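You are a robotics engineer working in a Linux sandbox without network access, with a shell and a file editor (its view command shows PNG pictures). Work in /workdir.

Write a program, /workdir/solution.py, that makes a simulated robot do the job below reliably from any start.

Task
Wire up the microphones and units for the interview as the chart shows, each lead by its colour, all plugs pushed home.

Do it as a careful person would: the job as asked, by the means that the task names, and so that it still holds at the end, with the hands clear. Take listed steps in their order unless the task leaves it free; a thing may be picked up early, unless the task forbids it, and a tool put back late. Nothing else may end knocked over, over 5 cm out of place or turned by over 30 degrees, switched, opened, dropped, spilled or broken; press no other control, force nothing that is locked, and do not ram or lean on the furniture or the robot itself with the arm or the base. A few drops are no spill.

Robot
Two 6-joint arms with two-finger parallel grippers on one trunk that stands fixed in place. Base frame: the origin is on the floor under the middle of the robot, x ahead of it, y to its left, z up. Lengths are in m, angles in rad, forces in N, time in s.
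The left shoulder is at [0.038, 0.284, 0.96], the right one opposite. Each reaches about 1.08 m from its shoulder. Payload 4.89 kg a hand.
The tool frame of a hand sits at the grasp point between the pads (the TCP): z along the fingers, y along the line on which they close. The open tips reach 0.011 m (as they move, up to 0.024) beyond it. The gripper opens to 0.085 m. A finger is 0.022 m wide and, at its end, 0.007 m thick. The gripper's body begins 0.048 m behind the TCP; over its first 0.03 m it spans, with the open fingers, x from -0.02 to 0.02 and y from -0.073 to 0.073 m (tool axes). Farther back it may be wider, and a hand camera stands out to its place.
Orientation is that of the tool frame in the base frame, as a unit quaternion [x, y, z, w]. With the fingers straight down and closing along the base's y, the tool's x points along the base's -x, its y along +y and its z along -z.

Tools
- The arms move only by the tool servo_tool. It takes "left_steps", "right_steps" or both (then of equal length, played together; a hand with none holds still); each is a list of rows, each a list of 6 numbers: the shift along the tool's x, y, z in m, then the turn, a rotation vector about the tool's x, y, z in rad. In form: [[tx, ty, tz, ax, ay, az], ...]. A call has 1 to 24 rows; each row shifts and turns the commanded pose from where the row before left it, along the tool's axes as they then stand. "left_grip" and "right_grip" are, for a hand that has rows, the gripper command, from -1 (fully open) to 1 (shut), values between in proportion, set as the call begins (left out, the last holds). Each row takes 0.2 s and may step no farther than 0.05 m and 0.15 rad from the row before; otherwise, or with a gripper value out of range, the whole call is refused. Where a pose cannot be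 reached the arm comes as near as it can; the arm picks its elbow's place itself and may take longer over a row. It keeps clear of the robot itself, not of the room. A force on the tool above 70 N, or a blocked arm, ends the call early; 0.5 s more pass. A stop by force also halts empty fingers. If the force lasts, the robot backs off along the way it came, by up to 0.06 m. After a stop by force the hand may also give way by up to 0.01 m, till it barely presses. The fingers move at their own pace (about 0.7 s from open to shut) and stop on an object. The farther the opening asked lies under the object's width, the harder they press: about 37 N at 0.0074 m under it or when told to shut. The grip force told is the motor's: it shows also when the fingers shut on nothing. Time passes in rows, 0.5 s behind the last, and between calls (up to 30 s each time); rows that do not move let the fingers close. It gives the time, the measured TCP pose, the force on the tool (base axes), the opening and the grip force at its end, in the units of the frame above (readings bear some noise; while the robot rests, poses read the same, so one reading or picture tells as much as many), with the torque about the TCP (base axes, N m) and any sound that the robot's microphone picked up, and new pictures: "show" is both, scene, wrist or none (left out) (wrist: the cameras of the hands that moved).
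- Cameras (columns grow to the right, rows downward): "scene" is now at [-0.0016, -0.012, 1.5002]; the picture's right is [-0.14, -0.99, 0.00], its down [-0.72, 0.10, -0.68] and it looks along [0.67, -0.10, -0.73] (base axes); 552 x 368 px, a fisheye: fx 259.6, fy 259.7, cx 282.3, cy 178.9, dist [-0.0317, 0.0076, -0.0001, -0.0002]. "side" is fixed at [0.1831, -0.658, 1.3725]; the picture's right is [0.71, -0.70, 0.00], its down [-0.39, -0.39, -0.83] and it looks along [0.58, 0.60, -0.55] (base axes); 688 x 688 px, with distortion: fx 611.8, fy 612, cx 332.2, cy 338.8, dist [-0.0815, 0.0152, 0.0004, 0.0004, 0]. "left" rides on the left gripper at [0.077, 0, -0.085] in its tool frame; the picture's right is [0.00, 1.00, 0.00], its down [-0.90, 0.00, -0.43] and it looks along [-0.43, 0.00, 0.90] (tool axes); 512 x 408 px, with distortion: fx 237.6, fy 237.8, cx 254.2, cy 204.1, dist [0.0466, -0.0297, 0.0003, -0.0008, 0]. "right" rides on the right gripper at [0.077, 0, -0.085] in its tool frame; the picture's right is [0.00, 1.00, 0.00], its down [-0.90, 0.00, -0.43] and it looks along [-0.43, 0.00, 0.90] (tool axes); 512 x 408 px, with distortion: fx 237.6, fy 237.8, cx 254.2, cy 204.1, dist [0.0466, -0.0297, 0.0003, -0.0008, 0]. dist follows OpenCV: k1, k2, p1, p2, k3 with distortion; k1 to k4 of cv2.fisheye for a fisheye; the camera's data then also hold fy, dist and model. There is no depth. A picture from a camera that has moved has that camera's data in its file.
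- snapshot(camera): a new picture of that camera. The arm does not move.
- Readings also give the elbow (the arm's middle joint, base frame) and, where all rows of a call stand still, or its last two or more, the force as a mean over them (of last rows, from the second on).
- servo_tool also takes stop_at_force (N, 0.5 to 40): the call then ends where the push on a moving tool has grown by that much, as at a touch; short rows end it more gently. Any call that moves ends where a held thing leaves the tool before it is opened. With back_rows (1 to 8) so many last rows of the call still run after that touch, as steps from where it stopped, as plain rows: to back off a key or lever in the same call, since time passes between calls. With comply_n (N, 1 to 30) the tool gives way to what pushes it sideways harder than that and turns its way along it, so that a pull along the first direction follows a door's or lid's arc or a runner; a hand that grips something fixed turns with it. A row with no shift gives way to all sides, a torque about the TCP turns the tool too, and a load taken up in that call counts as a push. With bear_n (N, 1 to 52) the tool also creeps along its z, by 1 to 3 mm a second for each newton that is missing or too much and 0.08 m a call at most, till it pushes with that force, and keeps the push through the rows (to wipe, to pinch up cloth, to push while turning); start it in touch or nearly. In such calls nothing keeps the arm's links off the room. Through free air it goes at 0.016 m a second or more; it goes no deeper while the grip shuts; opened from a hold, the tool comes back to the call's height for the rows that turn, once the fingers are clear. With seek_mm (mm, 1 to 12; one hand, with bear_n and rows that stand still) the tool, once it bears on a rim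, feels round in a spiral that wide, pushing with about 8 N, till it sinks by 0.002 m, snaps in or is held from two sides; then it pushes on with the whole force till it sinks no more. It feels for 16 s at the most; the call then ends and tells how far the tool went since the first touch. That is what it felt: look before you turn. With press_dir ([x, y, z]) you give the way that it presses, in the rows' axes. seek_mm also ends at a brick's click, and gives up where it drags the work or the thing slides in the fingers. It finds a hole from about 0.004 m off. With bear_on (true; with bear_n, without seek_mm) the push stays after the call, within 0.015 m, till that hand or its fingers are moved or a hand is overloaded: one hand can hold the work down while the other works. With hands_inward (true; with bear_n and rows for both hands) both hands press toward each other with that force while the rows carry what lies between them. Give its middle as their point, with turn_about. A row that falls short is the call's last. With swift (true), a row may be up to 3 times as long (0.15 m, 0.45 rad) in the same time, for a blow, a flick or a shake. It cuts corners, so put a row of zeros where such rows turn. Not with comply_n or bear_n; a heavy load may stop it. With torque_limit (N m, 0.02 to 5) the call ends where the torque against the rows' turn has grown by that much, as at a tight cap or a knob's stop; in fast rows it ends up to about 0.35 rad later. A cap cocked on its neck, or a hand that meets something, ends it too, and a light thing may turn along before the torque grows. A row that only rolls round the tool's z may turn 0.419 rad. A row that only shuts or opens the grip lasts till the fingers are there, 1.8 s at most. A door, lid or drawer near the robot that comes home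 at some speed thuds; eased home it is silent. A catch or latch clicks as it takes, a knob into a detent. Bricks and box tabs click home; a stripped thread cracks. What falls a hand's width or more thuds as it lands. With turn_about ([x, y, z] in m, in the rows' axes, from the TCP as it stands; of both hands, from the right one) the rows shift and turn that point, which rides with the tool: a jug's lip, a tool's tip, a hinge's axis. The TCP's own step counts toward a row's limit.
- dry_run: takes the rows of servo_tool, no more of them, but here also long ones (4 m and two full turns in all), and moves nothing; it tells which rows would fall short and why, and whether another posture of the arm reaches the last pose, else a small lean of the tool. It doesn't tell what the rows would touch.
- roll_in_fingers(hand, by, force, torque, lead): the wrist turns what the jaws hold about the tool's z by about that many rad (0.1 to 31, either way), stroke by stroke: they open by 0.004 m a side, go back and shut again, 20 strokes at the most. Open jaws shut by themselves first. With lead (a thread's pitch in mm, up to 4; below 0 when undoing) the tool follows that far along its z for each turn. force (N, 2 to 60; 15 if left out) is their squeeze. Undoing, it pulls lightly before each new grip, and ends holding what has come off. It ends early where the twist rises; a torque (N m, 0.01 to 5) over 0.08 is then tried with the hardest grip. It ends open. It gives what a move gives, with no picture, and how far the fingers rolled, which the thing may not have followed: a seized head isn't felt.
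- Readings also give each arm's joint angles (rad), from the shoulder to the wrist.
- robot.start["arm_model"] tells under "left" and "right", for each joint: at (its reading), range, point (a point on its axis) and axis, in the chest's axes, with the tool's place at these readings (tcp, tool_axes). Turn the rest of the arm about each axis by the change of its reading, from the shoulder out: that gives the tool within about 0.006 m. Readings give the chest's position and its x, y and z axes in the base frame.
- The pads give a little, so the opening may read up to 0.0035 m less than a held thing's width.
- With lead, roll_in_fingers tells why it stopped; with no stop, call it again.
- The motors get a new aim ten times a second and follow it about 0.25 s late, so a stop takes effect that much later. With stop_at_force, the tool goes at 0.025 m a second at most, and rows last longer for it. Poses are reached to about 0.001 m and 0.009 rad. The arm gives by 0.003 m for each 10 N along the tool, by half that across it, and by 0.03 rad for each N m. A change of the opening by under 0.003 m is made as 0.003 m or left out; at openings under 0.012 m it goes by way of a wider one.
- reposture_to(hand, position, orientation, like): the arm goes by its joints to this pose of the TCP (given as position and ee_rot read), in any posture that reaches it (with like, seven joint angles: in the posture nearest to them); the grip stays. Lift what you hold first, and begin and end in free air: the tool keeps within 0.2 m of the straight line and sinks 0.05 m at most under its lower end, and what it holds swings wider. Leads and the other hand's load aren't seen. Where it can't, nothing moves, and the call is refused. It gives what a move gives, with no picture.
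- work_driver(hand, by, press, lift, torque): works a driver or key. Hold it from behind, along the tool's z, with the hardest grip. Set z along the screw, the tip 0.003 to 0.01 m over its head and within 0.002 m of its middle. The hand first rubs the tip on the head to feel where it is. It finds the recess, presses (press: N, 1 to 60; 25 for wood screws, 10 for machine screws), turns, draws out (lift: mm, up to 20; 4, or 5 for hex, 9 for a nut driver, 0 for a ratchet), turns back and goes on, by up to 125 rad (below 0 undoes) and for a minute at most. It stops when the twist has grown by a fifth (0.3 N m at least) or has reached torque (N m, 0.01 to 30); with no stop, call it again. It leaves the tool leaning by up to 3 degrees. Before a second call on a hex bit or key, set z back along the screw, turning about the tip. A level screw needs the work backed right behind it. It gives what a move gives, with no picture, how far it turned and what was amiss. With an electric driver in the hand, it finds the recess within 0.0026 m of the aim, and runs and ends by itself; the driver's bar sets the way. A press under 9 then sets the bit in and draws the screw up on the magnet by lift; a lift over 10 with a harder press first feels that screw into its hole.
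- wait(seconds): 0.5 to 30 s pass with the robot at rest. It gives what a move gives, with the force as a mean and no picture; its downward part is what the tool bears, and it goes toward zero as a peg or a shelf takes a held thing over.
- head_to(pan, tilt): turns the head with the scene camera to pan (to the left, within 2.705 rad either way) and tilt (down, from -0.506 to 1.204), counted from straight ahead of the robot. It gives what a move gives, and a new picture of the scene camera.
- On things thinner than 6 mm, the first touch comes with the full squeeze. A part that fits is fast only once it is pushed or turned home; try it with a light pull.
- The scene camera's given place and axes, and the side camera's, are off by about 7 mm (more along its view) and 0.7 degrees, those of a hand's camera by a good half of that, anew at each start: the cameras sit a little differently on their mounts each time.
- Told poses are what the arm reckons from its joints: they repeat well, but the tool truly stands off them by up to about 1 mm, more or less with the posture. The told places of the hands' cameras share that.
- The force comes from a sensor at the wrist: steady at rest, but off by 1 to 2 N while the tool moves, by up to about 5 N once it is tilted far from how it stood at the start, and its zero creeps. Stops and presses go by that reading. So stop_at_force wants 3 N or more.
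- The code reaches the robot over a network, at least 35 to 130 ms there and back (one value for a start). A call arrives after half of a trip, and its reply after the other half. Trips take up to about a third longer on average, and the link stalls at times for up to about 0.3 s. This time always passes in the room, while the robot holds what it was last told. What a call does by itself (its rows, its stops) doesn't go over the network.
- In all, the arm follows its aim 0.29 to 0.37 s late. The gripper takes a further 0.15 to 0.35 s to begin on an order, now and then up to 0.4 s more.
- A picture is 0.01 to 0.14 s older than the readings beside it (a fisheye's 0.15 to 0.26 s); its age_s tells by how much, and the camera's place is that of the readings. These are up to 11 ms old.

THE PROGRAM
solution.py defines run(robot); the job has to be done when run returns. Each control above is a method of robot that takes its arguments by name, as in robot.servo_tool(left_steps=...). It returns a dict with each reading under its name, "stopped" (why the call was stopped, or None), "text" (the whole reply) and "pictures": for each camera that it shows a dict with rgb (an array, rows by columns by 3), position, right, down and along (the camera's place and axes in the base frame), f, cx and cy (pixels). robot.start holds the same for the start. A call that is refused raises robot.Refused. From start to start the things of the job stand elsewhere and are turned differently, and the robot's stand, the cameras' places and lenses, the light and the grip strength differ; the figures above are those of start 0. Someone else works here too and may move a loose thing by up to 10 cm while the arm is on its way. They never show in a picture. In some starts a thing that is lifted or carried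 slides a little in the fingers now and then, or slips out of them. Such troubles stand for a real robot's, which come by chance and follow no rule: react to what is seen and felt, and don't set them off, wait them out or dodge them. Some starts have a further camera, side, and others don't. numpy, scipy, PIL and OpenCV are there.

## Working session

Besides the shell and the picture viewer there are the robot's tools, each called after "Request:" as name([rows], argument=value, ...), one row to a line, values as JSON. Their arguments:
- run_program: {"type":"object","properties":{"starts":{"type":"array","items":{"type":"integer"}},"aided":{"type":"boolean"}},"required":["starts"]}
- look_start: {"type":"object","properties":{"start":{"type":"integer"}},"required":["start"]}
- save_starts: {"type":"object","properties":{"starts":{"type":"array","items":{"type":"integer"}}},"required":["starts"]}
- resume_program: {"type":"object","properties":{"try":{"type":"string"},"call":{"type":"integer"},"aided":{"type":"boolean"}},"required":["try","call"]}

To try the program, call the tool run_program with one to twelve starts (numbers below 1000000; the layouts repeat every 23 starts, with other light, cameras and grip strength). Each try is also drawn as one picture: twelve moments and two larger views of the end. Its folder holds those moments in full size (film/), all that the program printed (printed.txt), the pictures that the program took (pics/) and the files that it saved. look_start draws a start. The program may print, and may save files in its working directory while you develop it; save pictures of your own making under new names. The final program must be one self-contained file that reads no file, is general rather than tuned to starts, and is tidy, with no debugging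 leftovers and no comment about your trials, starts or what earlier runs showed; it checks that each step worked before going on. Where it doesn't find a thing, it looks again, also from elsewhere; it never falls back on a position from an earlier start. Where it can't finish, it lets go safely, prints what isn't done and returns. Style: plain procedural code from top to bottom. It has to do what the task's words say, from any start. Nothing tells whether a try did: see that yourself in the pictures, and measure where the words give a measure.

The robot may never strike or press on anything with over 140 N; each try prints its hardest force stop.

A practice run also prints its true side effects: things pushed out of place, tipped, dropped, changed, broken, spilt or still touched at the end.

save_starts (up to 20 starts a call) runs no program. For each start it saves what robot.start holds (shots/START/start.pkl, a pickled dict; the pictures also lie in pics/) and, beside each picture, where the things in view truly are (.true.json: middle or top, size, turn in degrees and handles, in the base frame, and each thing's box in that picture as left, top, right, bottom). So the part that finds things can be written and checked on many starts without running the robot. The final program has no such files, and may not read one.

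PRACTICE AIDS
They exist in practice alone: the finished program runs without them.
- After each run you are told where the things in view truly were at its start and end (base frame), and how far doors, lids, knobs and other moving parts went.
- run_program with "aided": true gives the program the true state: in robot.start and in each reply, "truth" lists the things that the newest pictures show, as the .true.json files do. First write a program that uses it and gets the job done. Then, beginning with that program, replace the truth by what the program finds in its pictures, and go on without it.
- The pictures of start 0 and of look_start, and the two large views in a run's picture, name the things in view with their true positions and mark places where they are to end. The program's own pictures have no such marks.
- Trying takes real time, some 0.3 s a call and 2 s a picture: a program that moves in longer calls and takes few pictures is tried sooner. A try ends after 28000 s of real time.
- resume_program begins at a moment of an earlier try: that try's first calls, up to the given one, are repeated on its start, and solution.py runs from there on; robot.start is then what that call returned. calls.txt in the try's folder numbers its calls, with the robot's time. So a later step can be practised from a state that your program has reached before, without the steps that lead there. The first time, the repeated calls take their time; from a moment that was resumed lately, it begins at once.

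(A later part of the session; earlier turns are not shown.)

View /workdir/runs/016_start115/film.png

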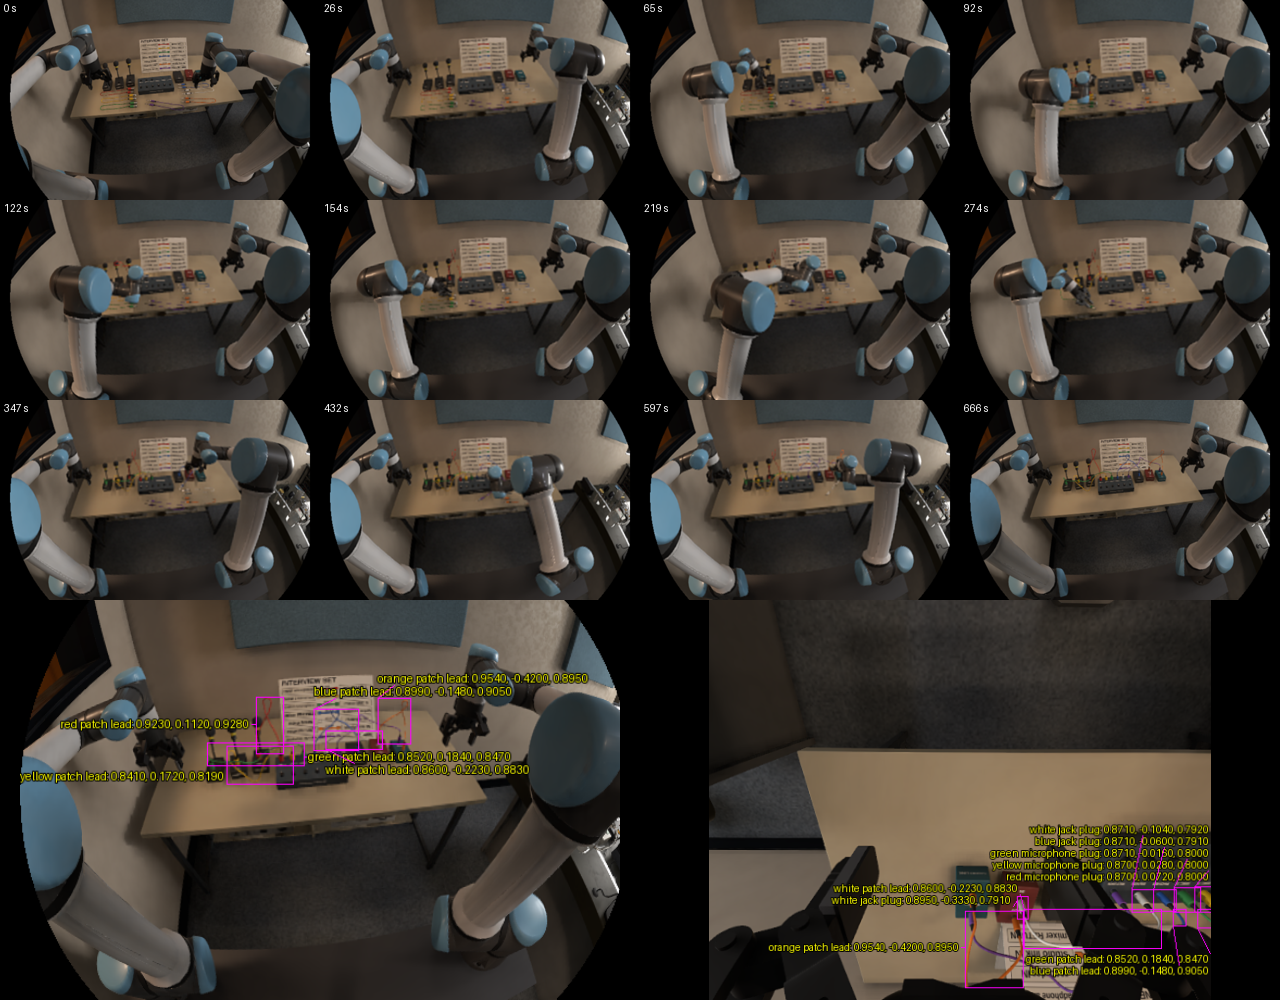

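```bash
cd /workdir && cat dev/pv.py dev/build.py; for s in 115 116 119; do ls runs/016_start$s/pics | tail -8 | tr '\n' ' '; echo; done; cat src/s1_basics.py
```

```text
# usage: pv.py cols scale [crop=r0,r1,c0,c1] 010_start0:12,13- ...  (nearest picture at or after the call; 'N-' = at or before)
import sys,glob,cv2,numpy as np
from mont import mont
from rl import runlog
ims=[];crop=None
for a in sys.argv[3:]:
    if a.startswith('crop='): crop=[int(x) for x in a[5:].split(',')]; continue
    r,ii=a.split(':')
    if '_' in r and 'start' not in r: r=r.replace('_','_start')
    L=runlog(r,False)
    fs={i:list(e[2]['pictures'].values())[0]['file'] for i,e in enumerate(L) if e[2].get('pictures')}
    for i in ii.split(','):
        k=max(x for x in fs if x<=int(i[:-1])) if i.endswith('-') else min(x for x in fs if x>=int(i))
        im=cv2.imread(fs[k])[:,:,::-1]
        if 'scene' not in fs[k] and 'side' not in fs[k]: im=im[::-1,::-1]
        if crop: im=im[crop[0]:crop[1],crop[2]:crop[3]]
        im=np.ascontiguousarray(im); cv2.putText(im,f"{r.split('start')[1]}:{k}",(3,14),0,0.5,(255,255,0),1); ims.append(im)
mont(ims,int(sys.argv[1]),'/workdir/tmp/m.png',float(sys.argv[2]),0.75)
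import glob,sys,re
s='\n\n\n'.join(open(f).read().strip('\n') for f in sorted(glob.glob('/workdir/src/s[0-9]*.py')))+'\n'
if sys.argv[1:]==['final']:
    s=''.join(l for l in s.splitlines(True) if not l.rstrip().endswith('# DEV'))
    assert not re.search(r'\b(note|show|dump)\(',s) and '\n\n\n\n' not in s and max(map(len,s.splitlines()))<=120
else:
    s+=open('/workdir/dev/dbg.py').read()
    for f in sys.argv[1:]: s+=open(f).read()
open('/workdir/solution.py','w').write(s)
compile(s,'solution.py','exec'); print(len(s.splitlines()),'lines')
383_right.json 383_right.png 392_right.json 392_right.png 393_right.json 393_right.png 395_left.json 395_left.png 
413_right.json 413_right.png 422_right.json 422_right.png 423_right.json 423_right.png 425_left.json 425_left.png 
430_right.json 430_right.png 431_right.json 431_right.png 432_right.json 432_right.png 434_left.json 434_left.png 
"""Wire up the interview set: seven leads, fourteen plugs, one plug at a time.

The hand cameras are calibrated on the mixer's labels, and then find the boxes and the plugs. Each plug is gripped
by its barrel, stood upright over its socket, felt into the hole and pushed till it snaps. The left hand wires the
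microphones, the right hand the units. At the end every socket is looked at once more.
"""
from itertools import product

import cv2
import numpy as np
from scipy.optimize import least_squares
from scipy.spatial.transform import Rotation

# The wiring chart: colour, kind of plug, working hand and the two sockets (box, label).
# The order fills a unit's rear socket before its front one, whose cord would be in the hand's way.
CHART = [
    ("red", "mic", "left", [("host", "OUT"), ("mixer", "MIC 1")]),
    ("yellow", "mic", "left", [("guest 1", "OUT"), ("mixer", "MIC 2")]),
    ("green", "mic", "left", [("guest 2", "OUT"), ("mixer", "MIC 3")]),
    ("blue", "jack", "right", [("amp", "IN"), ("mixer", "PHONES")]),
    ("purple", "jack", "right", [("mixer", "RETURN"), ("link", "RETURN")]),
    ("orange", "jack", "right", [("link", "IN"), ("recorder", "OUT")]),
    ("white", "jack", "right", [("recorder", "IN"), ("mixer", "MAIN")]),
]

# A plug is told by its shoulder (where barrel meets nose) and its direction (toward the tip).
# A stretch of cord or a jack's pin that is to be pinched is told in the same way, as a very thin plug.
PLUGS = {
    "mic": {"radius": 0.0097, "barrel": 0.0338, "nose": 0.0148, "nose_radius": 0.0078},
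    "jack": {"radius": 0.0069, "barrel": 0.0328, "nose": 0.0288, "nose_radius": 0.0028},
    "pin": {"radius": 0.0028, "barrel": 0.03, "nose": 0.01, "nose_radius": 0.0028},
    "cord": {"radius": 0.00225, "barrel": 0.03, "nose": 0.01, "nose_radius": 0.00225},
}
RING, CONE = 0.007, 0.0117  # lengths of the metal ring at the barrel's front and of the black cone behind it
MIDDLE = 0.020  # from the shoulder back to the middle of the coloured part
GRIP = 0.022  # from the shoulder back to where the pads bear
CORD_RADIUS = PLUGS["cord"]["radius"]

# Boxes in their own frame: x toward the back, y to the left, from the middle of the top.
BOX_HEIGHT = 0.044
MIXER_LABELS = ["MIC 1", "MIC 2", "MIC 3", "PHONES", "MAIN", "RETURN"]
MIXER_SOCKETS = {label: (0.0415, 0.110 - 0.044 * i) for i, label in enumerate(MIXER_LABELS)}
MIXER_KNOBS = [(x - 0.080, y) for x, y in MIXER_SOCKETS.values()]
FRONT, REAR = (-0.021, 0.0), (0.033, 0.0)
SOCKETS = {
    "mixer": MIXER_SOCKETS,
    "host": {"OUT": FRONT},
    "guest 1": {"OUT": FRONT},
    "guest 2": {"OUT": FRONT},
    "amp": {"IN": FRONT},
    "recorder": {"IN": FRONT, "OUT": REAR},
    "link": {"IN": FRONT, "RETURN": REAR},
}
MICROPHONES = ["host", "guest 1", "guest 2"]
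UNITS = ["amp", "recorder", "link"]

SIDE = {"left": 1, "right": -1}
OTHER = {"left": "right", "right": "left"}
UP = np.array([0.0, 0.0, 1.0])
CAMERA_AT = np.array([0.077, 0.0, -0.085])
CAMERA_LOOKS = np.array([-0.43, 0.0, 0.903])
WIDE_OPEN = 0.085

# What is known during the job; run() fills it.
world = {}


# ---------------------------------------------------------------- geometry

def unit(v):
    v = np.asarray(v, float)
    return v / np.maximum(np.linalg.norm(v, axis=-1, keepdims=True), 1e-9)


def turn(vector):
    return Rotation.from_rotvec(vector).as_matrix()


def angle_between(R0, R1):
    return float(np.arccos(np.clip((np.trace(R0.T @ R1) - 1) / 2, -1, 1)))


def wrap(angle):
    return (angle + np.pi) % (2 * np.pi) - np.pi


def heading(yaw, dip=0.0):
    """The unit vector that points along yaw and downward by dip."""
    return np.stack([np.cos(yaw) * np.cos(dip), np.sin(yaw) * np.cos(dip), -np.sin(dip) + 0 * yaw], -1)


def yaw_of(vector):
    return np.arctan2(vector[..., 1], vector[..., 0])


def tool(yaw=0.0, pitch=0.0):
    """Fingers down and camera toward the robot, then leant forward by pitch and turned by yaw."""
    return turn([0, 0, yaw]) @ turn([0, -pitch, 0]) @ np.diag([-1.0, 1.0, -1.0])


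def half_size(box):
    return np.array([0.073, 0.132] if box == "mixer" else [0.054, 0.033])


def on_box(place, local, z):
    """The base-frame point of a spot on a box that stands at place = (x, y, yaw)."""
    x, y, yaw = place
    local = np.asarray(local, float)
    c, s = np.cos(yaw), np.sin(yaw)
    return np.stack([x + c * local[..., 0] - s * local[..., 1],
                     y + s * local[..., 0] + c * local[..., 1],
                     np.full(local.shape[:-1], z)], -1)


def block(xs, ys, zs):
    return np.array([[x, y, z] for x in xs for y in ys for z in zs], float)


def gripper_pieces(gap):
    """The hand as convex pieces (their eight corners in the tool frame), fingers first."""
    g = gap / 2
    dz = np.sqrt(0.0575 ** 2 - (g - 0.0057) ** 2) - 0.0575
    finger = [
        block((-0.011, 0.011), (g, g + 0.007), (dz - 0.013, dz + 0.024)),
        block((-0.007, 0.007), (g + 0.007, g + 0.013), (dz - 0.020, dz + 0.017)),
        block((-0.0135, 0.0135), (g + 0.002, g + 0.032), (dz - 0.033, dz - 0.018)),
    ]
    for half, near, far in ((0.0135, (g + 0.026, dz - 0.027), (0.059, -0.075)),
                            (0.0195, (g + 0.0075, dz - 0.014), (0.0132, -0.0775))):
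        finger.append(np.array([[x, y + w, z] for x in (-half, half) for w in (-0.007, 0.007)
                                for y, z in (near, far)]))
    camera = [(0.0625, -0.096), (0.090, -0.083), (0.072, -0.117), (0.100, -0.105)]
    return finger + [piece * [1, -1, 1] for piece in finger] + [
        block((-0.02, 0.02), (-0.043, 0.043), (-0.10, -0.048)),
        block((-0.053, -0.032), (-0.019, 0.019), (-0.122, -0.083)),
        block((0.037, 0.07), (-0.018, 0.018), (-0.124, -0.108)),
        np.array([[x, y, z] for x, z in camera for y in (-0.018, 0.018)]),
    ]


def arm_joints(hand, p, R):
    """Joint angles for tool poses (arrays of them), the wrist's points, and which poses are reached."""
    if hand == "left":
        p, R = p * [1, -1, 1], R * np.outer([1, -1, 1], [1, -1, 1])
    z = R[..., 2]
    outer = p - 0.242 * z - [0.06, -0.42, 0.96]
    reach = np.maximum(np.hypot(outer[..., 0], outer[..., 1]), 0.135)
    q1 = np.arctan2(outer[..., 1], outer[..., 0]) - np.arcsin(0.134 / reach)
    radial = np.stack([np.cos(q1), np.sin(q1), 0 * q1], -1)
    normal = np.cross(UP, radial)
    q6 = np.arccos(np.clip((z * normal).sum(-1), -1, 1))
    phi = np.arctan2((z * radial).sum(-1), z[..., 2]) % (2 * np.pi) - np.pi / 2
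    link = np.sin(phi)[..., None] * radial + np.cos(phi)[..., None] * UP
    inner = outer - 0.1 * link
    far, high = (inner * radial).sum(-1), inner[..., 2]
    cosine = (far ** 2 + high ** 2 - 0.425 ** 2 - 0.392 ** 2) / (2 * 0.425 * 0.392)
    q4 = np.arccos(np.clip(cosine, -1, 1))
    q2 = np.arctan2(far, high) - np.arctan2(0.392 * np.sin(q4), 0.425 + 0.392 * np.cos(q4))
    q5 = q2 + q4 - phi + np.pi / 2
    q7 = np.arctan2((link * R[..., 1]).sum(-1), -(link * R[..., 0]).sum(-1))
    reached = (q4 > 0.3) & (q4 < 2.7) & (np.abs(q7) < 2.93) & (np.abs(q6 - np.pi / 2) < 1.2)
    wrist = np.stack([outer, inner, inner - 0.134 * normal], -2) + [0.06, -0.42, 0.96]
    if hand == "left":
        wrist = wrist * [1, -1, 1]
    return np.stack([q1, q2, q4, q5, q6, q7], -1), wrist, reached


# ---------------------------------------------------------------- motion

def measured_pose(hand):
    reading = world["reading"]
    return (np.array(reading[hand + "_position"], float),
            Rotation.from_quat(reading[hand + "_ee_rot"]).as_matrix())


def finger_gap(hand):
    return world["reading"][hand + "_finger_gap"]


def rows_between(start, end, step, twist):
    (p0, R0), (p1, R1) = start, end
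    w = Rotation.from_matrix(R0.T @ R1).as_rotvec()
    n = int(max(1, np.ceil(np.linalg.norm(p1 - p0) / step), np.ceil(np.linalg.norm(w) / twist)))
    return [[float(v) for v in np.r_[(R0 @ turn(w * i / n)).T @ (p1 - p0), w] / n] for i in range(n)]


def move(hand, poses, gap=None, step=0.045, rest=0, picture=False):
    """Lead one hand through the poses; False if it was stopped or fell short.

    The snap of a plug that goes home is noted, and so is the pop of one that is pulled out."""
    rows, options = [], {}
    for pose in poses:
        rows += rows_between(world["aim"][hand], pose, step, 0.14)
        world["aim"][hand] = pose
    rows += [[0.0] * 6] * max(rest, 2 * picture, not rows)
    if gap is not None:
        options[hand + "_grip"] = float(np.clip(1 - 2 * gap / WIDE_OPEN, -1, 1))
    for first in range(0, len(rows), 24):
        options[hand + "_steps"] = rows[first:first + 24]
        if picture and first + 24 >= len(rows):
            options["show"] = "wrist"
        try:
            reply = world["reading"] = world["robot"].servo_tool(**options)
        except world["robot"].Refused:
            world["aim"][hand] = measured_pose(hand)
            return False
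        world["snapped"] |= "snap" in reply["text"]
        world["popped"] |= "pop" in reply["text"]
        astray = np.linalg.norm(measured_pose(hand)[0] - world["aim"][hand][0]) > 0.008 and "show" in options
        if reply["stopped"] or "short by" in reply["text"] or astray:
            note("FELL SHORT", astray, reply["text"].split("head pan")[1].split("\n")[1:])  # DEV
            world["aim"][hand] = measured_pose(hand)
            return False
    return True


def camera_pose(target, distance, yaw=0.0, pitch=0.0):
    """The tool pose whose camera looks at the target from that distance."""
    R = tool(yaw, pitch)
    return np.asarray(target, float) - R @ (CAMERA_AT + distance * CAMERA_LOOKS), R
```

```bash
cd /workdir && cat > dev/endv.py <<'EOF'
# usage: endv.py RUN starts... : the last right-hand pictures (final check) of each start, turned upright
import sys,glob,cv2,numpy as np,json
run=sys.argv[1]; starts=sys.argv[2:]
tiles=[]
for s in starts:
    fs=sorted(glob.glob(f'/workdir/runs/{run}_start{s}/pics/*_right.png'))
    last=int(fs[-1].split('/')[-1][:3])
    fs=[f for f in fs if int(f.split('/')[-1][:3])>=last-8][-2:]
    for f in (fs*2)[:2]:
        im=cv2.imread(f)[::-1,::-1]
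        im=np.ascontiguousarray(im[90:290,60:460]).astype(np.float32)/255
        im=(np.clip(im/np.percentile(im,99),0,1)**0.75*255).astype(np.uint8)
        im=cv2.resize(im,None,fx=1.9,fy=1.9,interpolation=cv2.INTER_CUBIC)
        cv2.putText(im,f"{s}:{f.split('/')[-1][:3]}",(3,18),0,0.6,(0,255,255),2); tiles.append(im)
rows=[np.hstack(tiles[i:i+2]) for i in range(0,len(tiles),2)]
cv2.imwrite('/workdir/tmp/m.png',np.vstack(rows))
EOF
python3 dev/endv.py 016 115 116 119 122
```

```text
(no output)
```

View /workdir/tmp/m.png

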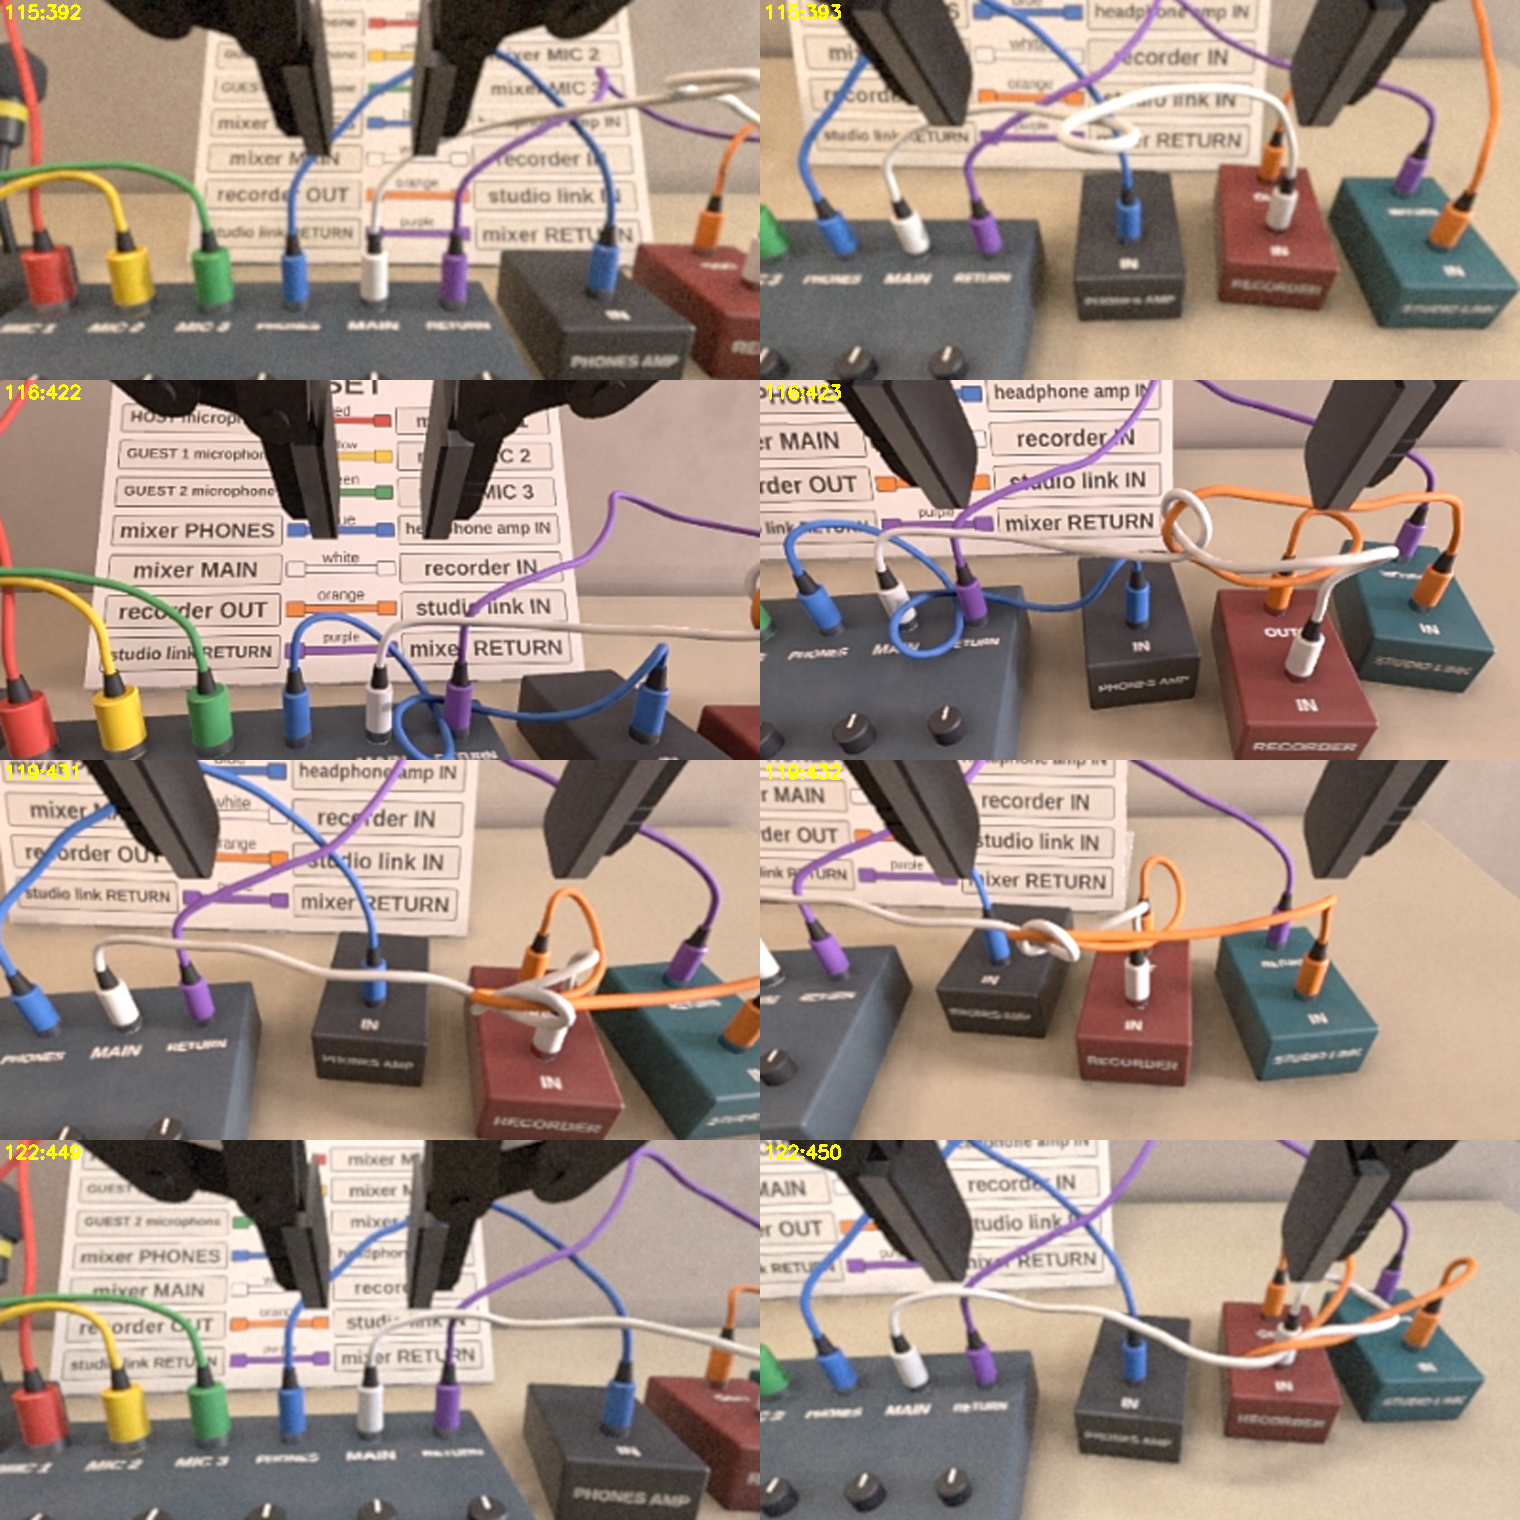

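```bash
cd /workdir && cat > dev/endv.py <<'EOF'
# usage: endv.py RUN starts... : the final-check picture of the units of each start, turned upright
import sys,glob,cv2,numpy as np,json
run=sys.argv[1]; starts=sys.argv[2:]
tiles=[]
for s in starts:
    s,_,back=s.partition('-')
    fs=sorted(glob.glob(f'/workdir/runs/{run}_start{s}/pics/*_right.png'))
    f=fs[-1-int(back or 0)]
    im=cv2.imread(f)[::-1,::-1]
    im=np.ascontiguousarray(im[95:285,30:482]).astype(np.float32)/255
    im=(np.clip(im/np.percentile(im,99),0,1)**0.75*255).astype(np.uint8)
    im=cv2.resize(im,None,fx=1.6,fy=1.6,interpolation=cv2.INTER_CUBIC)
    cv2.putText(im,f"{s}:{f.split('/')[-1][:3]}",(3,18),0,0.6,(0,255,255),2); tiles.append(im)
if len(tiles)%2: tiles.append(0*tiles[0])
rows=[np.hstack(tiles[i:i+2]) for i in range(0,len(tiles),2)]
cv2.imwrite('/workdir/tmp/m.png',np.vstack(rows))
EOF
python3 dev/endv.py 016 135 137 123 127 128 117 129 131
```

```text
(no output)
```

View /workdir/tmp/m.png

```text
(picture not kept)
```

```bash
cd /workdir && cat src/s2_camera.py src/s3_boxes.py src/s6_look.py | grep -v '# DEV$'
```

```text
# ---------------------------------------------------------------- pictures

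# Hue and its half width in degrees, and the saturation over which a pixel comes to count.
HUES = {"red": (-3, 18, 0.2, 0.55), "orange": (-54, 12, 0.25, 0.65), "yellow": (-85, 10, 0.3, 0.8),
        "green": (-152, 16, 0.2, 0.6), "blue": (128, 11, 0.4, 0.65), "purple": (69, 14, 0.25, 0.6),
        "teal": (157, 12, 0.25, 0.42), "slate": (128, 14, 0.15, 0.26)}
# Gloss adds white to a colour: the hues that stay the same under it, and white relative to the table.
GLOSSY_HUES = {"red": -5, "orange": -34, "yellow": -73, "green": -140, "blue": 115, "purple": 65}
WHITE = np.array([0.923, 1.0, 1.17], np.float32)


def make_view(hand, picture):
    """A hand camera's picture with its place, its lens and the pixels that the hand leaves free."""
    u, _, vt = np.linalg.svd(np.c_[picture["right"], picture["down"], picture["along"]])
    view = {"hand": hand, "rgb": picture["rgb"], "place": np.array(picture["position"], float),
            "axes": u @ vt, "dist": np.array(picture["dist"], float), "tool": measured_pose(hand),
            "focal": np.array([picture["f"], picture["fy"]]), "centre": np.array([picture["cx"], picture["cy"]])}
    p, R = view["tool"]
    free = np.ones(view["rgb"].shape[:2], np.uint8)
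    for piece in gripper_pieces(finger_gap(hand))[:-3]:
        corners = project(view, p + piece @ R.T)
        cv2.fillConvexPoly(free, cv2.convexHull(np.round(corners).astype(np.int32)), 0)
    margin = 5 if hand in world["mount"] else 25
    view["free"] = cv2.erode(free, np.ones((margin, margin), np.uint8), borderValue=0).astype(np.float32)
    return view


def camera(view, mount=None):
    """Where the camera truly is: its told place, corrected by the shift and turn of its mount."""
    if mount is None:
        mount = world["mount"].get(view["hand"], np.zeros(6))
    return view["place"] + view["axes"] @ mount[:3], view["axes"] @ turn(mount[3:])


def project(view, points, mount=None):
    place, axes = camera(view, mount)
    q = (np.asarray(points) - place) @ axes
    depth = np.maximum(q[..., 2], 1e-3)
    x, y = np.clip(q[..., 0] / depth, -1.6, 1.6), np.clip(q[..., 1] / depth, -1.6, 1.6)
    k1, k2, p1, p2, k3 = view["dist"][:5]
    r2 = np.minimum(x * x + y * y, 2.3)
    gain = 1 + r2 * (k1 + r2 * (k2 + r2 * k3))
    return np.stack([x * gain + 2 * p1 * x * y + p2 * (r2 + 2 * x * x),
                     y * gain + p1 * (r2 + 2 * y * y) + 2 * p2 * x * y], -1) * view["focal"] + view["centre"]


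def sample(image, pixels):
    """The image's values at an array of pixels; zero outside."""
    flat = pixels.reshape(-1, pixels.shape[-2], 2).astype(np.float32)
    values = cv2.remap(image, flat[..., 0], flat[..., 1], cv2.INTER_LINEAR)
    return values.reshape(pixels.shape[:-1] + image.shape[2:])


def level_grid(xs, ys, z, cell):
    """Points of a level plane, laid out as seen from the robot: far side on top, left side left."""
    x, y = np.meshgrid(np.arange(xs[1], xs[0], -cell), np.arange(ys[1], ys[0], -cell), indexing="ij")
    return np.stack([x, y, np.full(x.shape, z)], -1)


def learn_table_colour(view):
    pixels = project(view, level_grid((0.63, 0.80), (-0.5, 0.5), 0.74, 0.004))
    seen = sample(view["rgb"], pixels)[sample(view["free"], pixels) > 0.99].astype(float)
    bright = seen[:, 1] > np.percentile(seen[:, 1], 35)
    world["table colour"][view["hand"]] = np.median(seen[bright], axis=0)


def tones(view):
    """Per pixel and relative to the table: hue, saturation, brightest and darkest channel, and the like."""
    if "tones" not in view:
        rgb = cv2.GaussianBlur(view["rgb"].astype(np.float32), (0, 0), 0.6)
        rgb /= world["table colour"][view["hand"]].astype(np.float32)
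        log, (r, g, b) = np.log(rgb + 0.04), (rgb / WHITE).transpose(2, 0, 1)
        red, blue = log[..., 0] - log[..., 1], log[..., 2] - log[..., 1]
        view["tones"] = {"hue": np.degrees(np.arctan2(blue, red)), "saturation": np.hypot(red, blue),
                         "blue": blue, "high": log.max(-1), "low": log.min(-1),
                         "glossy hue": np.degrees(np.arctan2(b - g, r - g)), "chroma": np.ptp([r, g, b], axis=0)}
    return view["tones"]


def colour_map(view, colour):
    """How much each pixel looks like the colour, from 0 to 1."""
    if colour not in view:
        t = tones(view)
        if colour == "black":
            share = ramp(t["high"], -0.35, -0.85) * ramp(t["saturation"], 0.6, 0.4)
        elif colour == "white":
            share = (ramp(t["high"] + 3 * np.minimum(t["blue"], 0.15), 0.15, 0.6) * ramp(t["blue"], 0.0, 0.08)
                     * ramp(t["saturation"], 0.4, 0.3))
        else:
            hue, width, low, high = HUES[colour]
            share = near_hue(t["hue"], hue, width) * ramp(t["saturation"], low, high) * ramp(t["high"], -1.7, -1.3)
        if colour in GLOSSY_HUES:
            share = np.maximum(share, near_hue(t["glossy hue"], GLOSSY_HUES[colour], 7) * ramp(t["chroma"], 0.45, 0.7))
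        view[colour] = share.astype(np.float32)
    return view[colour]


def ramp(value, low, high):
    return np.clip((value - low) / (high - low), 0, 1)


def near_hue(hues, hue, width):
    return ramp(np.abs((hues - hue + 180) % 360 - 180), width + 8, width)


# ---------------------------------------------------------------- boxes, sockets and calibration

BOX_COLOURS = {"mixer": "slate", "recorder": "red", "link": "teal"}
LABEL_SIZES = {"IN": (0.007, 0.010), "OUT": (0.007, 0.021), "PHONES": (0.006, 0.033), "RETURN": (0.006, 0.033)}
LABEL_AHEAD = 0.021


def socket_radius(box, label):
    return 0.0085 if box in MICROPHONES or label.startswith("MIC") else 0.0036


def top_height(hand):
    return world["top"].get(hand, 0.74 + BOX_HEIGHT)


def box_features(view):
    """Channels to match boxes on: dark body, bright fine print, and each box colour."""
    if "features" not in view:
        low = tones(view)["low"]
        plain = cv2.morphologyEx(low, cv2.MORPH_OPEN, np.ones((9, 9), np.uint8))
        body = ramp(plain, -0.3, -0.7)
        marks = ramp(low - plain, 0.1, 0.7) * ramp(plain, -0.3, -0.5) * ramp(tones(view)["saturation"], 0.6, 0.45)
        view["features"] = [body, marks] + [colour_map(view, colour) for colour in BOX_COLOURS.values()]
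    return view["features"]


def box_patterns(box, cell):
    """What the box's top looks like from above: weights for its outline and inside, and its print."""
    hx, hy = half_size(box)
    x, y = level_grid((-hx - 0.008, hx + 0.008), (-hy - 0.008, hy + 0.008), 0, cell).transpose(2, 0, 1)[:2]
    inside = ((np.abs(x) < hx) & (np.abs(y) < hy)).astype(np.float32)
    around = (1 - inside) * (x > -hx)
    marks = np.zeros_like(inside)
    for label, (sx, sy) in SOCKETS[box].items():
        high, wide = LABEL_SIZES.get(label, (0.007, 0.026))
        marks[(np.abs(x - sx + LABEL_AHEAD) < high / 2) & (np.abs(y - sy) < wide / 2)] = 1
        marks[np.abs(np.hypot(x - sx, y - sy) - socket_radius(box, label)) < 0.0007] = 0.5
    marks = cv2.GaussianBlur(marks, (0, 0), 0.001 / cell)
    core = inside * (np.abs(x) < hx - 0.004) * (np.abs(y) < hy - 0.004)
    marks = (marks - marks[core > 0].mean()) * core
    return inside / inside.sum(), (around / around.sum()).astype(np.float32), core, marks / np.linalg.norm(marks)


def box_candidates(views, box, centre, reach, yaws, count=1, cell=0.0015):
    """The best places (score, x, y, yaw) for a box within reach = (x, y) of the centre."""
    span = np.hypot(*half_size(box)) + 0.01 + np.asarray(reach)
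    grid = level_grid((centre[0] - span[0], centre[0] + span[0]), (centre[1] - span[1], centre[1] + span[1]), 0, cell)
    total, seen = 0, 0
    for view in views:
        pixels = project(view, grid + top_height(view["hand"]) * UP)
        free = sample(view["free"], pixels)[..., None]
        total, seen = total + free * np.dstack([sample(f, pixels) for f in box_features(view)]), seen + free
    body, marks, *colours = (total / np.maximum(seen, 0.5)).transpose(2, 0, 1).astype(np.float32)
    seen = np.minimum(seen[..., 0], 1)
    colours = dict(zip(BOX_COLOURS, colours))
    tint = colours.pop(box) if box in BOX_COLOURS else body - colours["recorder"] - colours["link"]
    marks = cv2.GaussianBlur(marks, (0, 0), 0.001 / cell)
    patterns = box_patterns(box, cell)
    rows, columns = patterns[0].shape
    size = int(np.hypot(rows, columns)) | 1
    scores = []
    for yaw in yaws:
        warp = cv2.getRotationMatrix2D((columns / 2, rows / 2), np.degrees(yaw), 1)
        warp[:, 2] += [size // 2 - columns / 2, size // 2 - rows / 2]
        inside, around, core, printed = (cv2.warpAffine(p, warp, (size, size)) for p in patterns)
        outline = cv2.filter2D(body, -1, inside) + cv2.filter2D(seen - body, -1, around)
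        spread = cv2.filter2D(marks ** 2, -1, core) - cv2.filter2D(marks, -1, core) ** 2 / core.sum()
        fit = cv2.filter2D(marks, -1, printed) / np.sqrt(np.maximum(spread, 0) + 0.5)
        scores.append(0.25 * outline + 0.25 * cv2.filter2D(tint, -1, inside) + 0.5 * fit)
    best, which = np.max(scores, 0), np.argmax(scores, 0)
    best[(np.abs(grid[..., :2] - centre[:2]) > reach).any(-1)] = -1
    found = []
    for _ in range(count):
        i = np.unravel_index(best.argmax(), best.shape)
        found.append((float(best[i]), grid[i][0], grid[i][1], yaws[which[i]]))
        best[np.linalg.norm(grid - grid[i], axis=-1) < 0.06] = -1
    return found


def peak(scores):
    """The place of an array's maximum, to a fraction of a cell; None if it lies on the border."""
    i, j = np.unravel_index(scores.argmax(), scores.shape)
    if not (0 < i < scores.shape[0] - 1 and 0 < j < scores.shape[1] - 1):
        return None
    lines = scores[i - 1:i + 2, j], scores[i, j - 1:j + 2]
    return np.array([i, j]) + [0.5 * (a - c) / min(a + c - 2 * b, -1e-9) for a, b, c in lines]


def match_print(views, mount, z):
    """Follow patches of the mixer's labels from view to view: their points and (point, view, pixel) rows."""
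    cell, place = 0.0005, world["boxes"]["mixer"]
    local = level_grid((-0.015, 0.056), (-0.16, 0.16), 0, cell)[..., :2]
    plans, frees = [], []
    for view in views:
        pixels = project(view, on_box(place, local, z), mount)
        low = sample(tones(view)["low"], pixels)
        plans.append(cv2.GaussianBlur(low, (0, 0), 1.0) - cv2.GaussianBlur(low, (0, 0), 8))
        frees.append(cv2.blur(sample(view["free"], pixels), (29, 25)) > 0.99)
    points, rows, far = [], [], 26 if not mount.any() else 6
    for x, y in MIXER_SOCKETS.values():
        for side in (-0.007, 0.007):
            i, j = np.round((local[0, 0] - [x - LABEL_AHEAD, y + side]) / cell).astype(int)
            first = next((k for k in range(len(views)) if frees[k][i, j]), None)
            matches = []
            for k, plan in enumerate(plans if first is not None else []):
                scores = cv2.matchTemplate(plan[i - 16 - far:i + 17 + far, j - 16 - far:j + 17 + far],
                                           plans[first][i - 16:i + 17, j - 16:j + 17], cv2.TM_CCOEFF_NORMED)
                at = peak(scores)
                if at is not None and scores.max() > 0.8 and frees[k][i + int(at[0]) - far, j + int(at[1]) - far]:
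                    spot = on_box(place, local[i, j] - (at - far) * cell, z)
                    matches.append((len(points), k, *project(views[k], spot, mount)))
            if len(matches) >= 3:
                rows += matches
                points.append(on_box(place, local[i, j], z))
    return np.array(points), np.array(rows)


def calibrate(hand, views):
    """Find the camera's mount and the height of the box tops from views of the mixer's labels."""
    mount, z = np.zeros(6), top_height(hand)
    for _ in range(3):
        points, rows = match_print(views, mount, z)
        if len(points) < 6 or len(rows) < 28:
            return False
        index, seen_in = rows[:, 0].astype(int), rows[:, 1].astype(int)

        def errors(v):
            spots = np.c_[v[7:].reshape(-1, 2), np.full(len(points), v[6])]
            off = [project(view, spots[index[seen_in == k]], v[:6]) - rows[seen_in == k, 2:]
                   for k, view in enumerate(views)]
            return np.r_[np.concatenate(off).ravel(), v[:3] * 20, v[3:6] * 10]

        fit = least_squares(errors, np.r_[mount, z, points[:, :2].ravel()], loss="soft_l1", f_scale=0.4, x_scale=0.001)
        mount, z = fit.x[:6], fit.x[6]
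    if np.median(np.abs(fit.fun)) > 0.4:
        return False
    world["mount"][hand], world["top"][hand] = mount, z
    return True


def locate_socket(view, socket, place):
    """The middle of a socket on a box that stands near the place, by its round rim: (point, clearness)."""
    box, label = socket
    cell, reach, radius = 0.00025, 0.007, socket_radius(box, label)
    (x, y), z = SOCKETS[box][label], top_height(view["hand"])
    half = int((radius + 0.003) / cell)
    span = reach + (half + 0.5) * cell
    grid = on_box(place, level_grid((x - span, x + span), (y - span, y + span), 0, cell)[..., :2], z)
    plan = sample(np.log(view["rgb"].astype(np.float32).mean(-1) + 15), project(view, grid))
    distance = np.hypot(*np.mgrid[-half:half + 1, -half:half + 1]) * cell - radius
    rim = np.exp(-(distance / 0.0006) ** 2 / 2)
    near = (np.abs(distance) < 0.0028).astype(np.float32)
    patterns = []
    for pattern in (near, near * np.tanh(distance / 0.0006), near * rim):
        for earlier in patterns:
            pattern = pattern - earlier * (pattern * earlier).sum()
        patterns.append((pattern / np.linalg.norm(pattern)).astype(np.float32))
    level, step, ridge = (cv2.matchTemplate(plan, pattern, cv2.TM_CCORR) for pattern in patterns)
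    spread = np.maximum(cv2.matchTemplate(plan ** 2, near, cv2.TM_CCORR) - level ** 2, 1e-6)
    round_part = step ** 2 + np.maximum(ridge, 0) ** 2
    at = peak(round_part / np.sqrt(spread))
    if at is None:
        return None, 0.0
    i, j = np.round(at).astype(int)
    point = grid[0, 0] + (at[0] + half) * (grid[1, 0] - grid[0, 0]) + (at[1] + half) * (grid[0, 1] - grid[0, 0])
    return point, float(round_part[i, j] / spread[i, j])


def align_sockets(views, place):
    """Of the mixer's place and those one socket to either side, the one at which most sockets show."""
    places = [(*on_box(place, (0, shift), 0)[:2], place[2]) for shift in (0, -0.044, 0.044)]
    return max(places, key=lambda there: sum(locate_socket(view, ("mixer", label), there)[1]
                                             for view in views for label in MIXER_LABELS))


# ---------------------------------------------------------------- looking round

def look(hand, poses, gap=None):
    """Go through the poses and take a picture at the last."""
    if not move(hand, poses, gap, picture=True):
        move(hand, [], rest=2)
        world["reading"] = {**world["reading"], **world["robot"].snapshot(camera=hand)}
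    return make_view(hand, world["reading"]["pictures"][hand])


def look_at(hand, target, choices):
    """A picture of the target with the hand open, from the first (distance, yaw, pitch) that is clear."""
    poses = [camera_pose(target, *choice) for choice in choices]
    hidden = np.array([sight_clearance(hand, pose, target) < 0.002 for pose in poses])
    faults = (10 * np.maximum(0.015 - clearance(hand, poses, WIDE_OPEN), 0) + arch_depth(hand, poses, WIDE_OPEN)
              + 0.03 * hidden + 0.0005 * np.arange(len(poses)))
    return look(hand, route(hand, poses[faults.argmin()], WIDE_OPEN), WIDE_OPEN)


def park(hand):
    """Take the open hand up and to its own side, clear of the table and of the other hand."""
    pose = np.array([0.58, world["boxes"]["mixer"][1] + 0.42 * SIDE[hand], 1.05]), tool()
    if np.linalg.norm(world["aim"][hand][0] - pose[0]) > 0.01:
        move(hand, route(hand, pose, WIDE_OPEN), WIDE_OPEN)


def sharpen_box(views, box, place):
    """The best fit (score, x, y, yaw) of a box close to the place."""
    return box_candidates(views, box, np.array(place), (0.012, 0.012),
                          place[2] + np.radians(np.arange(-6, 6.1, 1.0)), cell=0.001)[0]


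def find_mixer():
    """Look down on the table with both hands, from further places if need be, till the mixer is found."""
    views = []
    for x, y, z in ((0.76, 0.25, 1.02), (0.80, 0.16, 1.04), (0.68, 0.18, 1.08)):
        for hand in SIDE:
            views.append(look(hand, [(np.array([x, y * SIDE[hand] - 0.02, z]), tool())], WIDE_OPEN))
            if hand not in world["table colour"]:
                learn_table_colour(views[-1])
        score, *place = box_candidates(views, "mixer", np.array([0.85, -0.02]), (0.17, 0.25),
                                       np.radians(np.arange(-35, 36, 2.5)), cell=0.002)[0]
        if score > 0.74:
            world["boxes"]["mixer"] = place
            return True
    return False


def look_at_mixer(hand, distance, yaw, pitch):
    """A picture of the mixer from there or, where the arm does not reach, from nearer to the hand's own side."""
    x, y, _ = world["boxes"]["mixer"]
    choices = [(distance, (yaw - less) * SIDE[hand], pitch + less / 2) for less in (0, 0.15, 0.3, 0.45, 0.6)]
    return look_at(hand, np.array([x + 0.01, y, top_height(hand)]), choices)


def calibrate_hand(hand):
    """Look at the mixer from several sides to learn how the hand's camera is mounted, and where the mixer stands."""
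    for _ in range(3):
        views = [look_at_mixer(hand, 0.23, 0, 0.12)]
        place = box_candidates(views, "mixer", np.array(world["boxes"]["mixer"]), (0.12, 0.12),
                               np.radians(np.arange(-35, 36, 2.5)), cell=0.002)[0][1:]
        world["boxes"]["mixer"] = align_sockets(views, sharpen_box(views, "mixer", place)[1:])
        for viewpoint in ((0.2, -0.8, 0.15), (0.16, -0.3, 0.6), (0.2, 0.7, 0.3), (0.15, 0.1, 0.25)):
            views.append(look_at_mixer(hand, *viewpoint))
        if calibrate(hand, views):
            place = align_sockets(views, sharpen_box(views[:2], "mixer", world["boxes"]["mixer"])[1:])
            world["boxes"]["mixer"] = sharpen_box(views[:2], "mixer", place)[1:]
            return True
    return False


def find_boxes(hand):
    """Find the microphones (left hand) or the units (right hand) beside the mixer."""
    x, y, _ = world["boxes"]["mixer"]
    centre = np.array([x + 0.08, y + 0.33 * SIDE[hand], top_height(hand)])
    yaws, views = np.radians(np.arange(-48, 49, 6)), []
    for shift, distance, pitch in ((0.07, 0.30, 0.15), (-0.07, 0.30, 0.15), (0, 0.36, 0.05), (0.13, 0.28, 0.3)):
        views.append(look_at(hand, centre + [0, shift * SIDE[hand], 0], [(distance, 0, pitch)]))
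        if len(views) < 2:
            continue
        if hand == "left":
            found = box_candidates(views, "host", centre, (0.18, 0.19), yaws, count=3)
            found = dict(zip(MICROPHONES, sorted(found, key=lambda f: f[2])))
        else:
            found = {box: box_candidates(views, box, centre, (0.18, 0.19), yaws)[0] for box in UNITS}
        if min(f[0] for f in found.values()) > (0.86 if len(views) < 4 else 0.75):
            for box, f in found.items():
                world["boxes"][box] = sharpen_box(views, box, f[1:])[1:]
            return True
    return False


def box_evidence(views, box, found):
    """How well a box fits at a place, helped by the plugs that stand in it and hide some of it."""
    score, *place = found
    z = top_height(views[0]["hand"])
    plugs = [upright_score(views, colour, kind, on_box(place, SOCKETS[box][label], z))
             for colour, kind, _, sockets in CHART for name, label in sockets
             if name == box and (name, label) in world["seated"]]
    return score + 0.25 * np.clip(plugs, 0, 1).sum() / max(len(plugs), 1)


def find_box_again(hand, box):
    """Look whether a box has been moved, and where to; the views are returned."""
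    x, y, yaw = known = world["boxes"][box]
    target = np.array([x, y, top_height(hand)])
    choices = [(0.32, 0, 0.1), (0.32, 0, 0.25), (0.36, 0, 0.25), (0.36, 0, 0.4), (0.40, 0, 0.4)]
    views = [look_at(hand, target + [0, shift, 0.002], choices) for shift in (-0.05, 0.05)]
    others = [place for name, place in world["boxes"].items() if name != box]
    around = box_candidates(views, box, target, (0.12, 0.12), yaw + np.radians(np.arange(-40, 41, 4)), count=3)
    places = [known] + [found[1:] for found in around
                        if all(np.hypot(found[1] - other[0], found[2] - other[1]) > 0.04 for other in others)]
    fits = [sharpen_box(views, box, place) for place in places]
    evidence = np.array([box_evidence(views, box, fit) for fit in fits])
    evidence[1:] -= 0.04
    if evidence.max() > 0.65:
        world["boxes"][box] = fits[evidence.argmax()][1:]
    return views


def look_for_plugs(hand, colour, kind, wanted):
    """Pairs of views from above: where the lead was last seen, at what may be a plug, then all over the table.

    Gives the plugs and the views of the pair that showed them best."""
    x, y, _ = world["boxes"]["mixer"]
    sides = (0.0, 0.22, 0.42) if colour == "purple" else (0.22, 0.42, 0.0)
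    spots = [(x + ahead, y + side * SIDE[hand]) for ahead in (-0.04, 0.08) for side in sides]
    if colour in world["last seen"]:
        spots.insert(0, world["last seen"][colour][:2])
    best, most, visited = ([], []), 0, []
    while spots and len(visited) < (3 if most > 0.6 else 9):
        spot = spots.pop(0)
        target = np.array([np.clip(spot[0] + 0.02, x - 0.04, x + 0.10), spot[1], table_height(hand)])
        if any(np.linalg.norm(target - other) < 0.05 for other in visited):
            continue
        visited.append(target)
        views = [look_at(hand, target + [0, shift, 0], [(distance, 0, pitch + more) for distance, more in
                                                        ((0.32, 0), (0.35, 0.1), (0.38, 0.2), (0.42, 0.3))])
                 for shift, pitch in ((-0.04, 0.15), (0.04, 0.0))]
        plugs = find_plugs(views, colour, kind, wanted)
        clear = [plug for plug in plugs if plug["score"] > 0.8]
        if len(clear) == wanted:
            return clear, views
        spots = [plug["shoulder"][:2] for plug in plugs if plug["score"] <= 0.8] + spots
        if sum(plug["score"] ** 2 for plug in clear or plugs) > most:
            best, most = (clear or plugs, views), sum(plug["score"] ** 2 for plug in clear or plugs)
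    return best


def look_closely(hand, plug):
    """See a plug from its side and from above: the plug as it now lies (None if it is gone) and the views."""
    middle, along = barrel_middle(plug), wrap(yaw_of(plug["direction"]) + np.pi)
    sides = sorted((wrap(along + np.pi / 2), wrap(along - np.pi / 2)), key=abs)
    views = []
    for pitches, yaws in (((0.25, 0.05, -0.15), sides), ((-0.35, -0.15, 0.05), (along, wrap(along + np.pi), 0))):
        choices = [(distance, yaw, pitch) for distance, pitch, yaw in product((0.19, 0.24, 0.3), pitches, yaws)]
        views.append(look_at(hand, middle, choices))
    found = find_plugs(views, plug["colour"], plug["kind"])
    if all(seen["score"] < 0.9 or np.linalg.norm(barrel_middle(seen) - middle) > 0.008 for seen in found):
        found.append(fit_plug(views, plug["colour"], plug["kind"], plug["shoulder"], plug["direction"]))
    near = [seen for seen in found if np.linalg.norm(barrel_middle(seen) - middle) < 0.03 and seen["score"] > 0.7]
    seen = max(near, key=lambda seen: seen["score"] - 25 * np.linalg.norm(barrel_middle(seen) - middle), default=None)
    return seen, views
```

```bash
cd /workdir && cat > tmp/allv.py <<'EOF'
import sys,glob,cv2,numpy as np,json
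starts={}
for run in ('012','013'):
    for d in glob.glob(f'/workdir/runs/{run}_start*'):
        s=int(d.split('start')[1]); starts.setdefault(s%23,d)
tiles=[]
for k in sorted(starts):
    f=sorted(glob.glob(starts[k]+'/pics/*_left.png'))[-1]
    im=cv2.imread(f)[::-1,::-1]
    im=np.ascontiguousarray(im[120:290,0:330]).astype(np.float32)/255
    im=(np.clip(im/np.percentile(im,99),0,1)**0.7*255).astype(np.uint8)
    im=cv2.resize(im,None,fx=1.35,fy=1.35,interpolation=cv2.INTER_CUBIC)
    cv2.putText(im,f"{k}",(3,18),0,0.6,(0,255,255),2); tiles.append(im)
tiles.append(0*tiles[0])
cv2.imwrite('/workdir/tmp/m.png',np.vstack([np.hstack(tiles[i:i+4]) for i in range(0,24,4)]))
EOF
python3 tmp/allv.py
```

```text
(no output)
```

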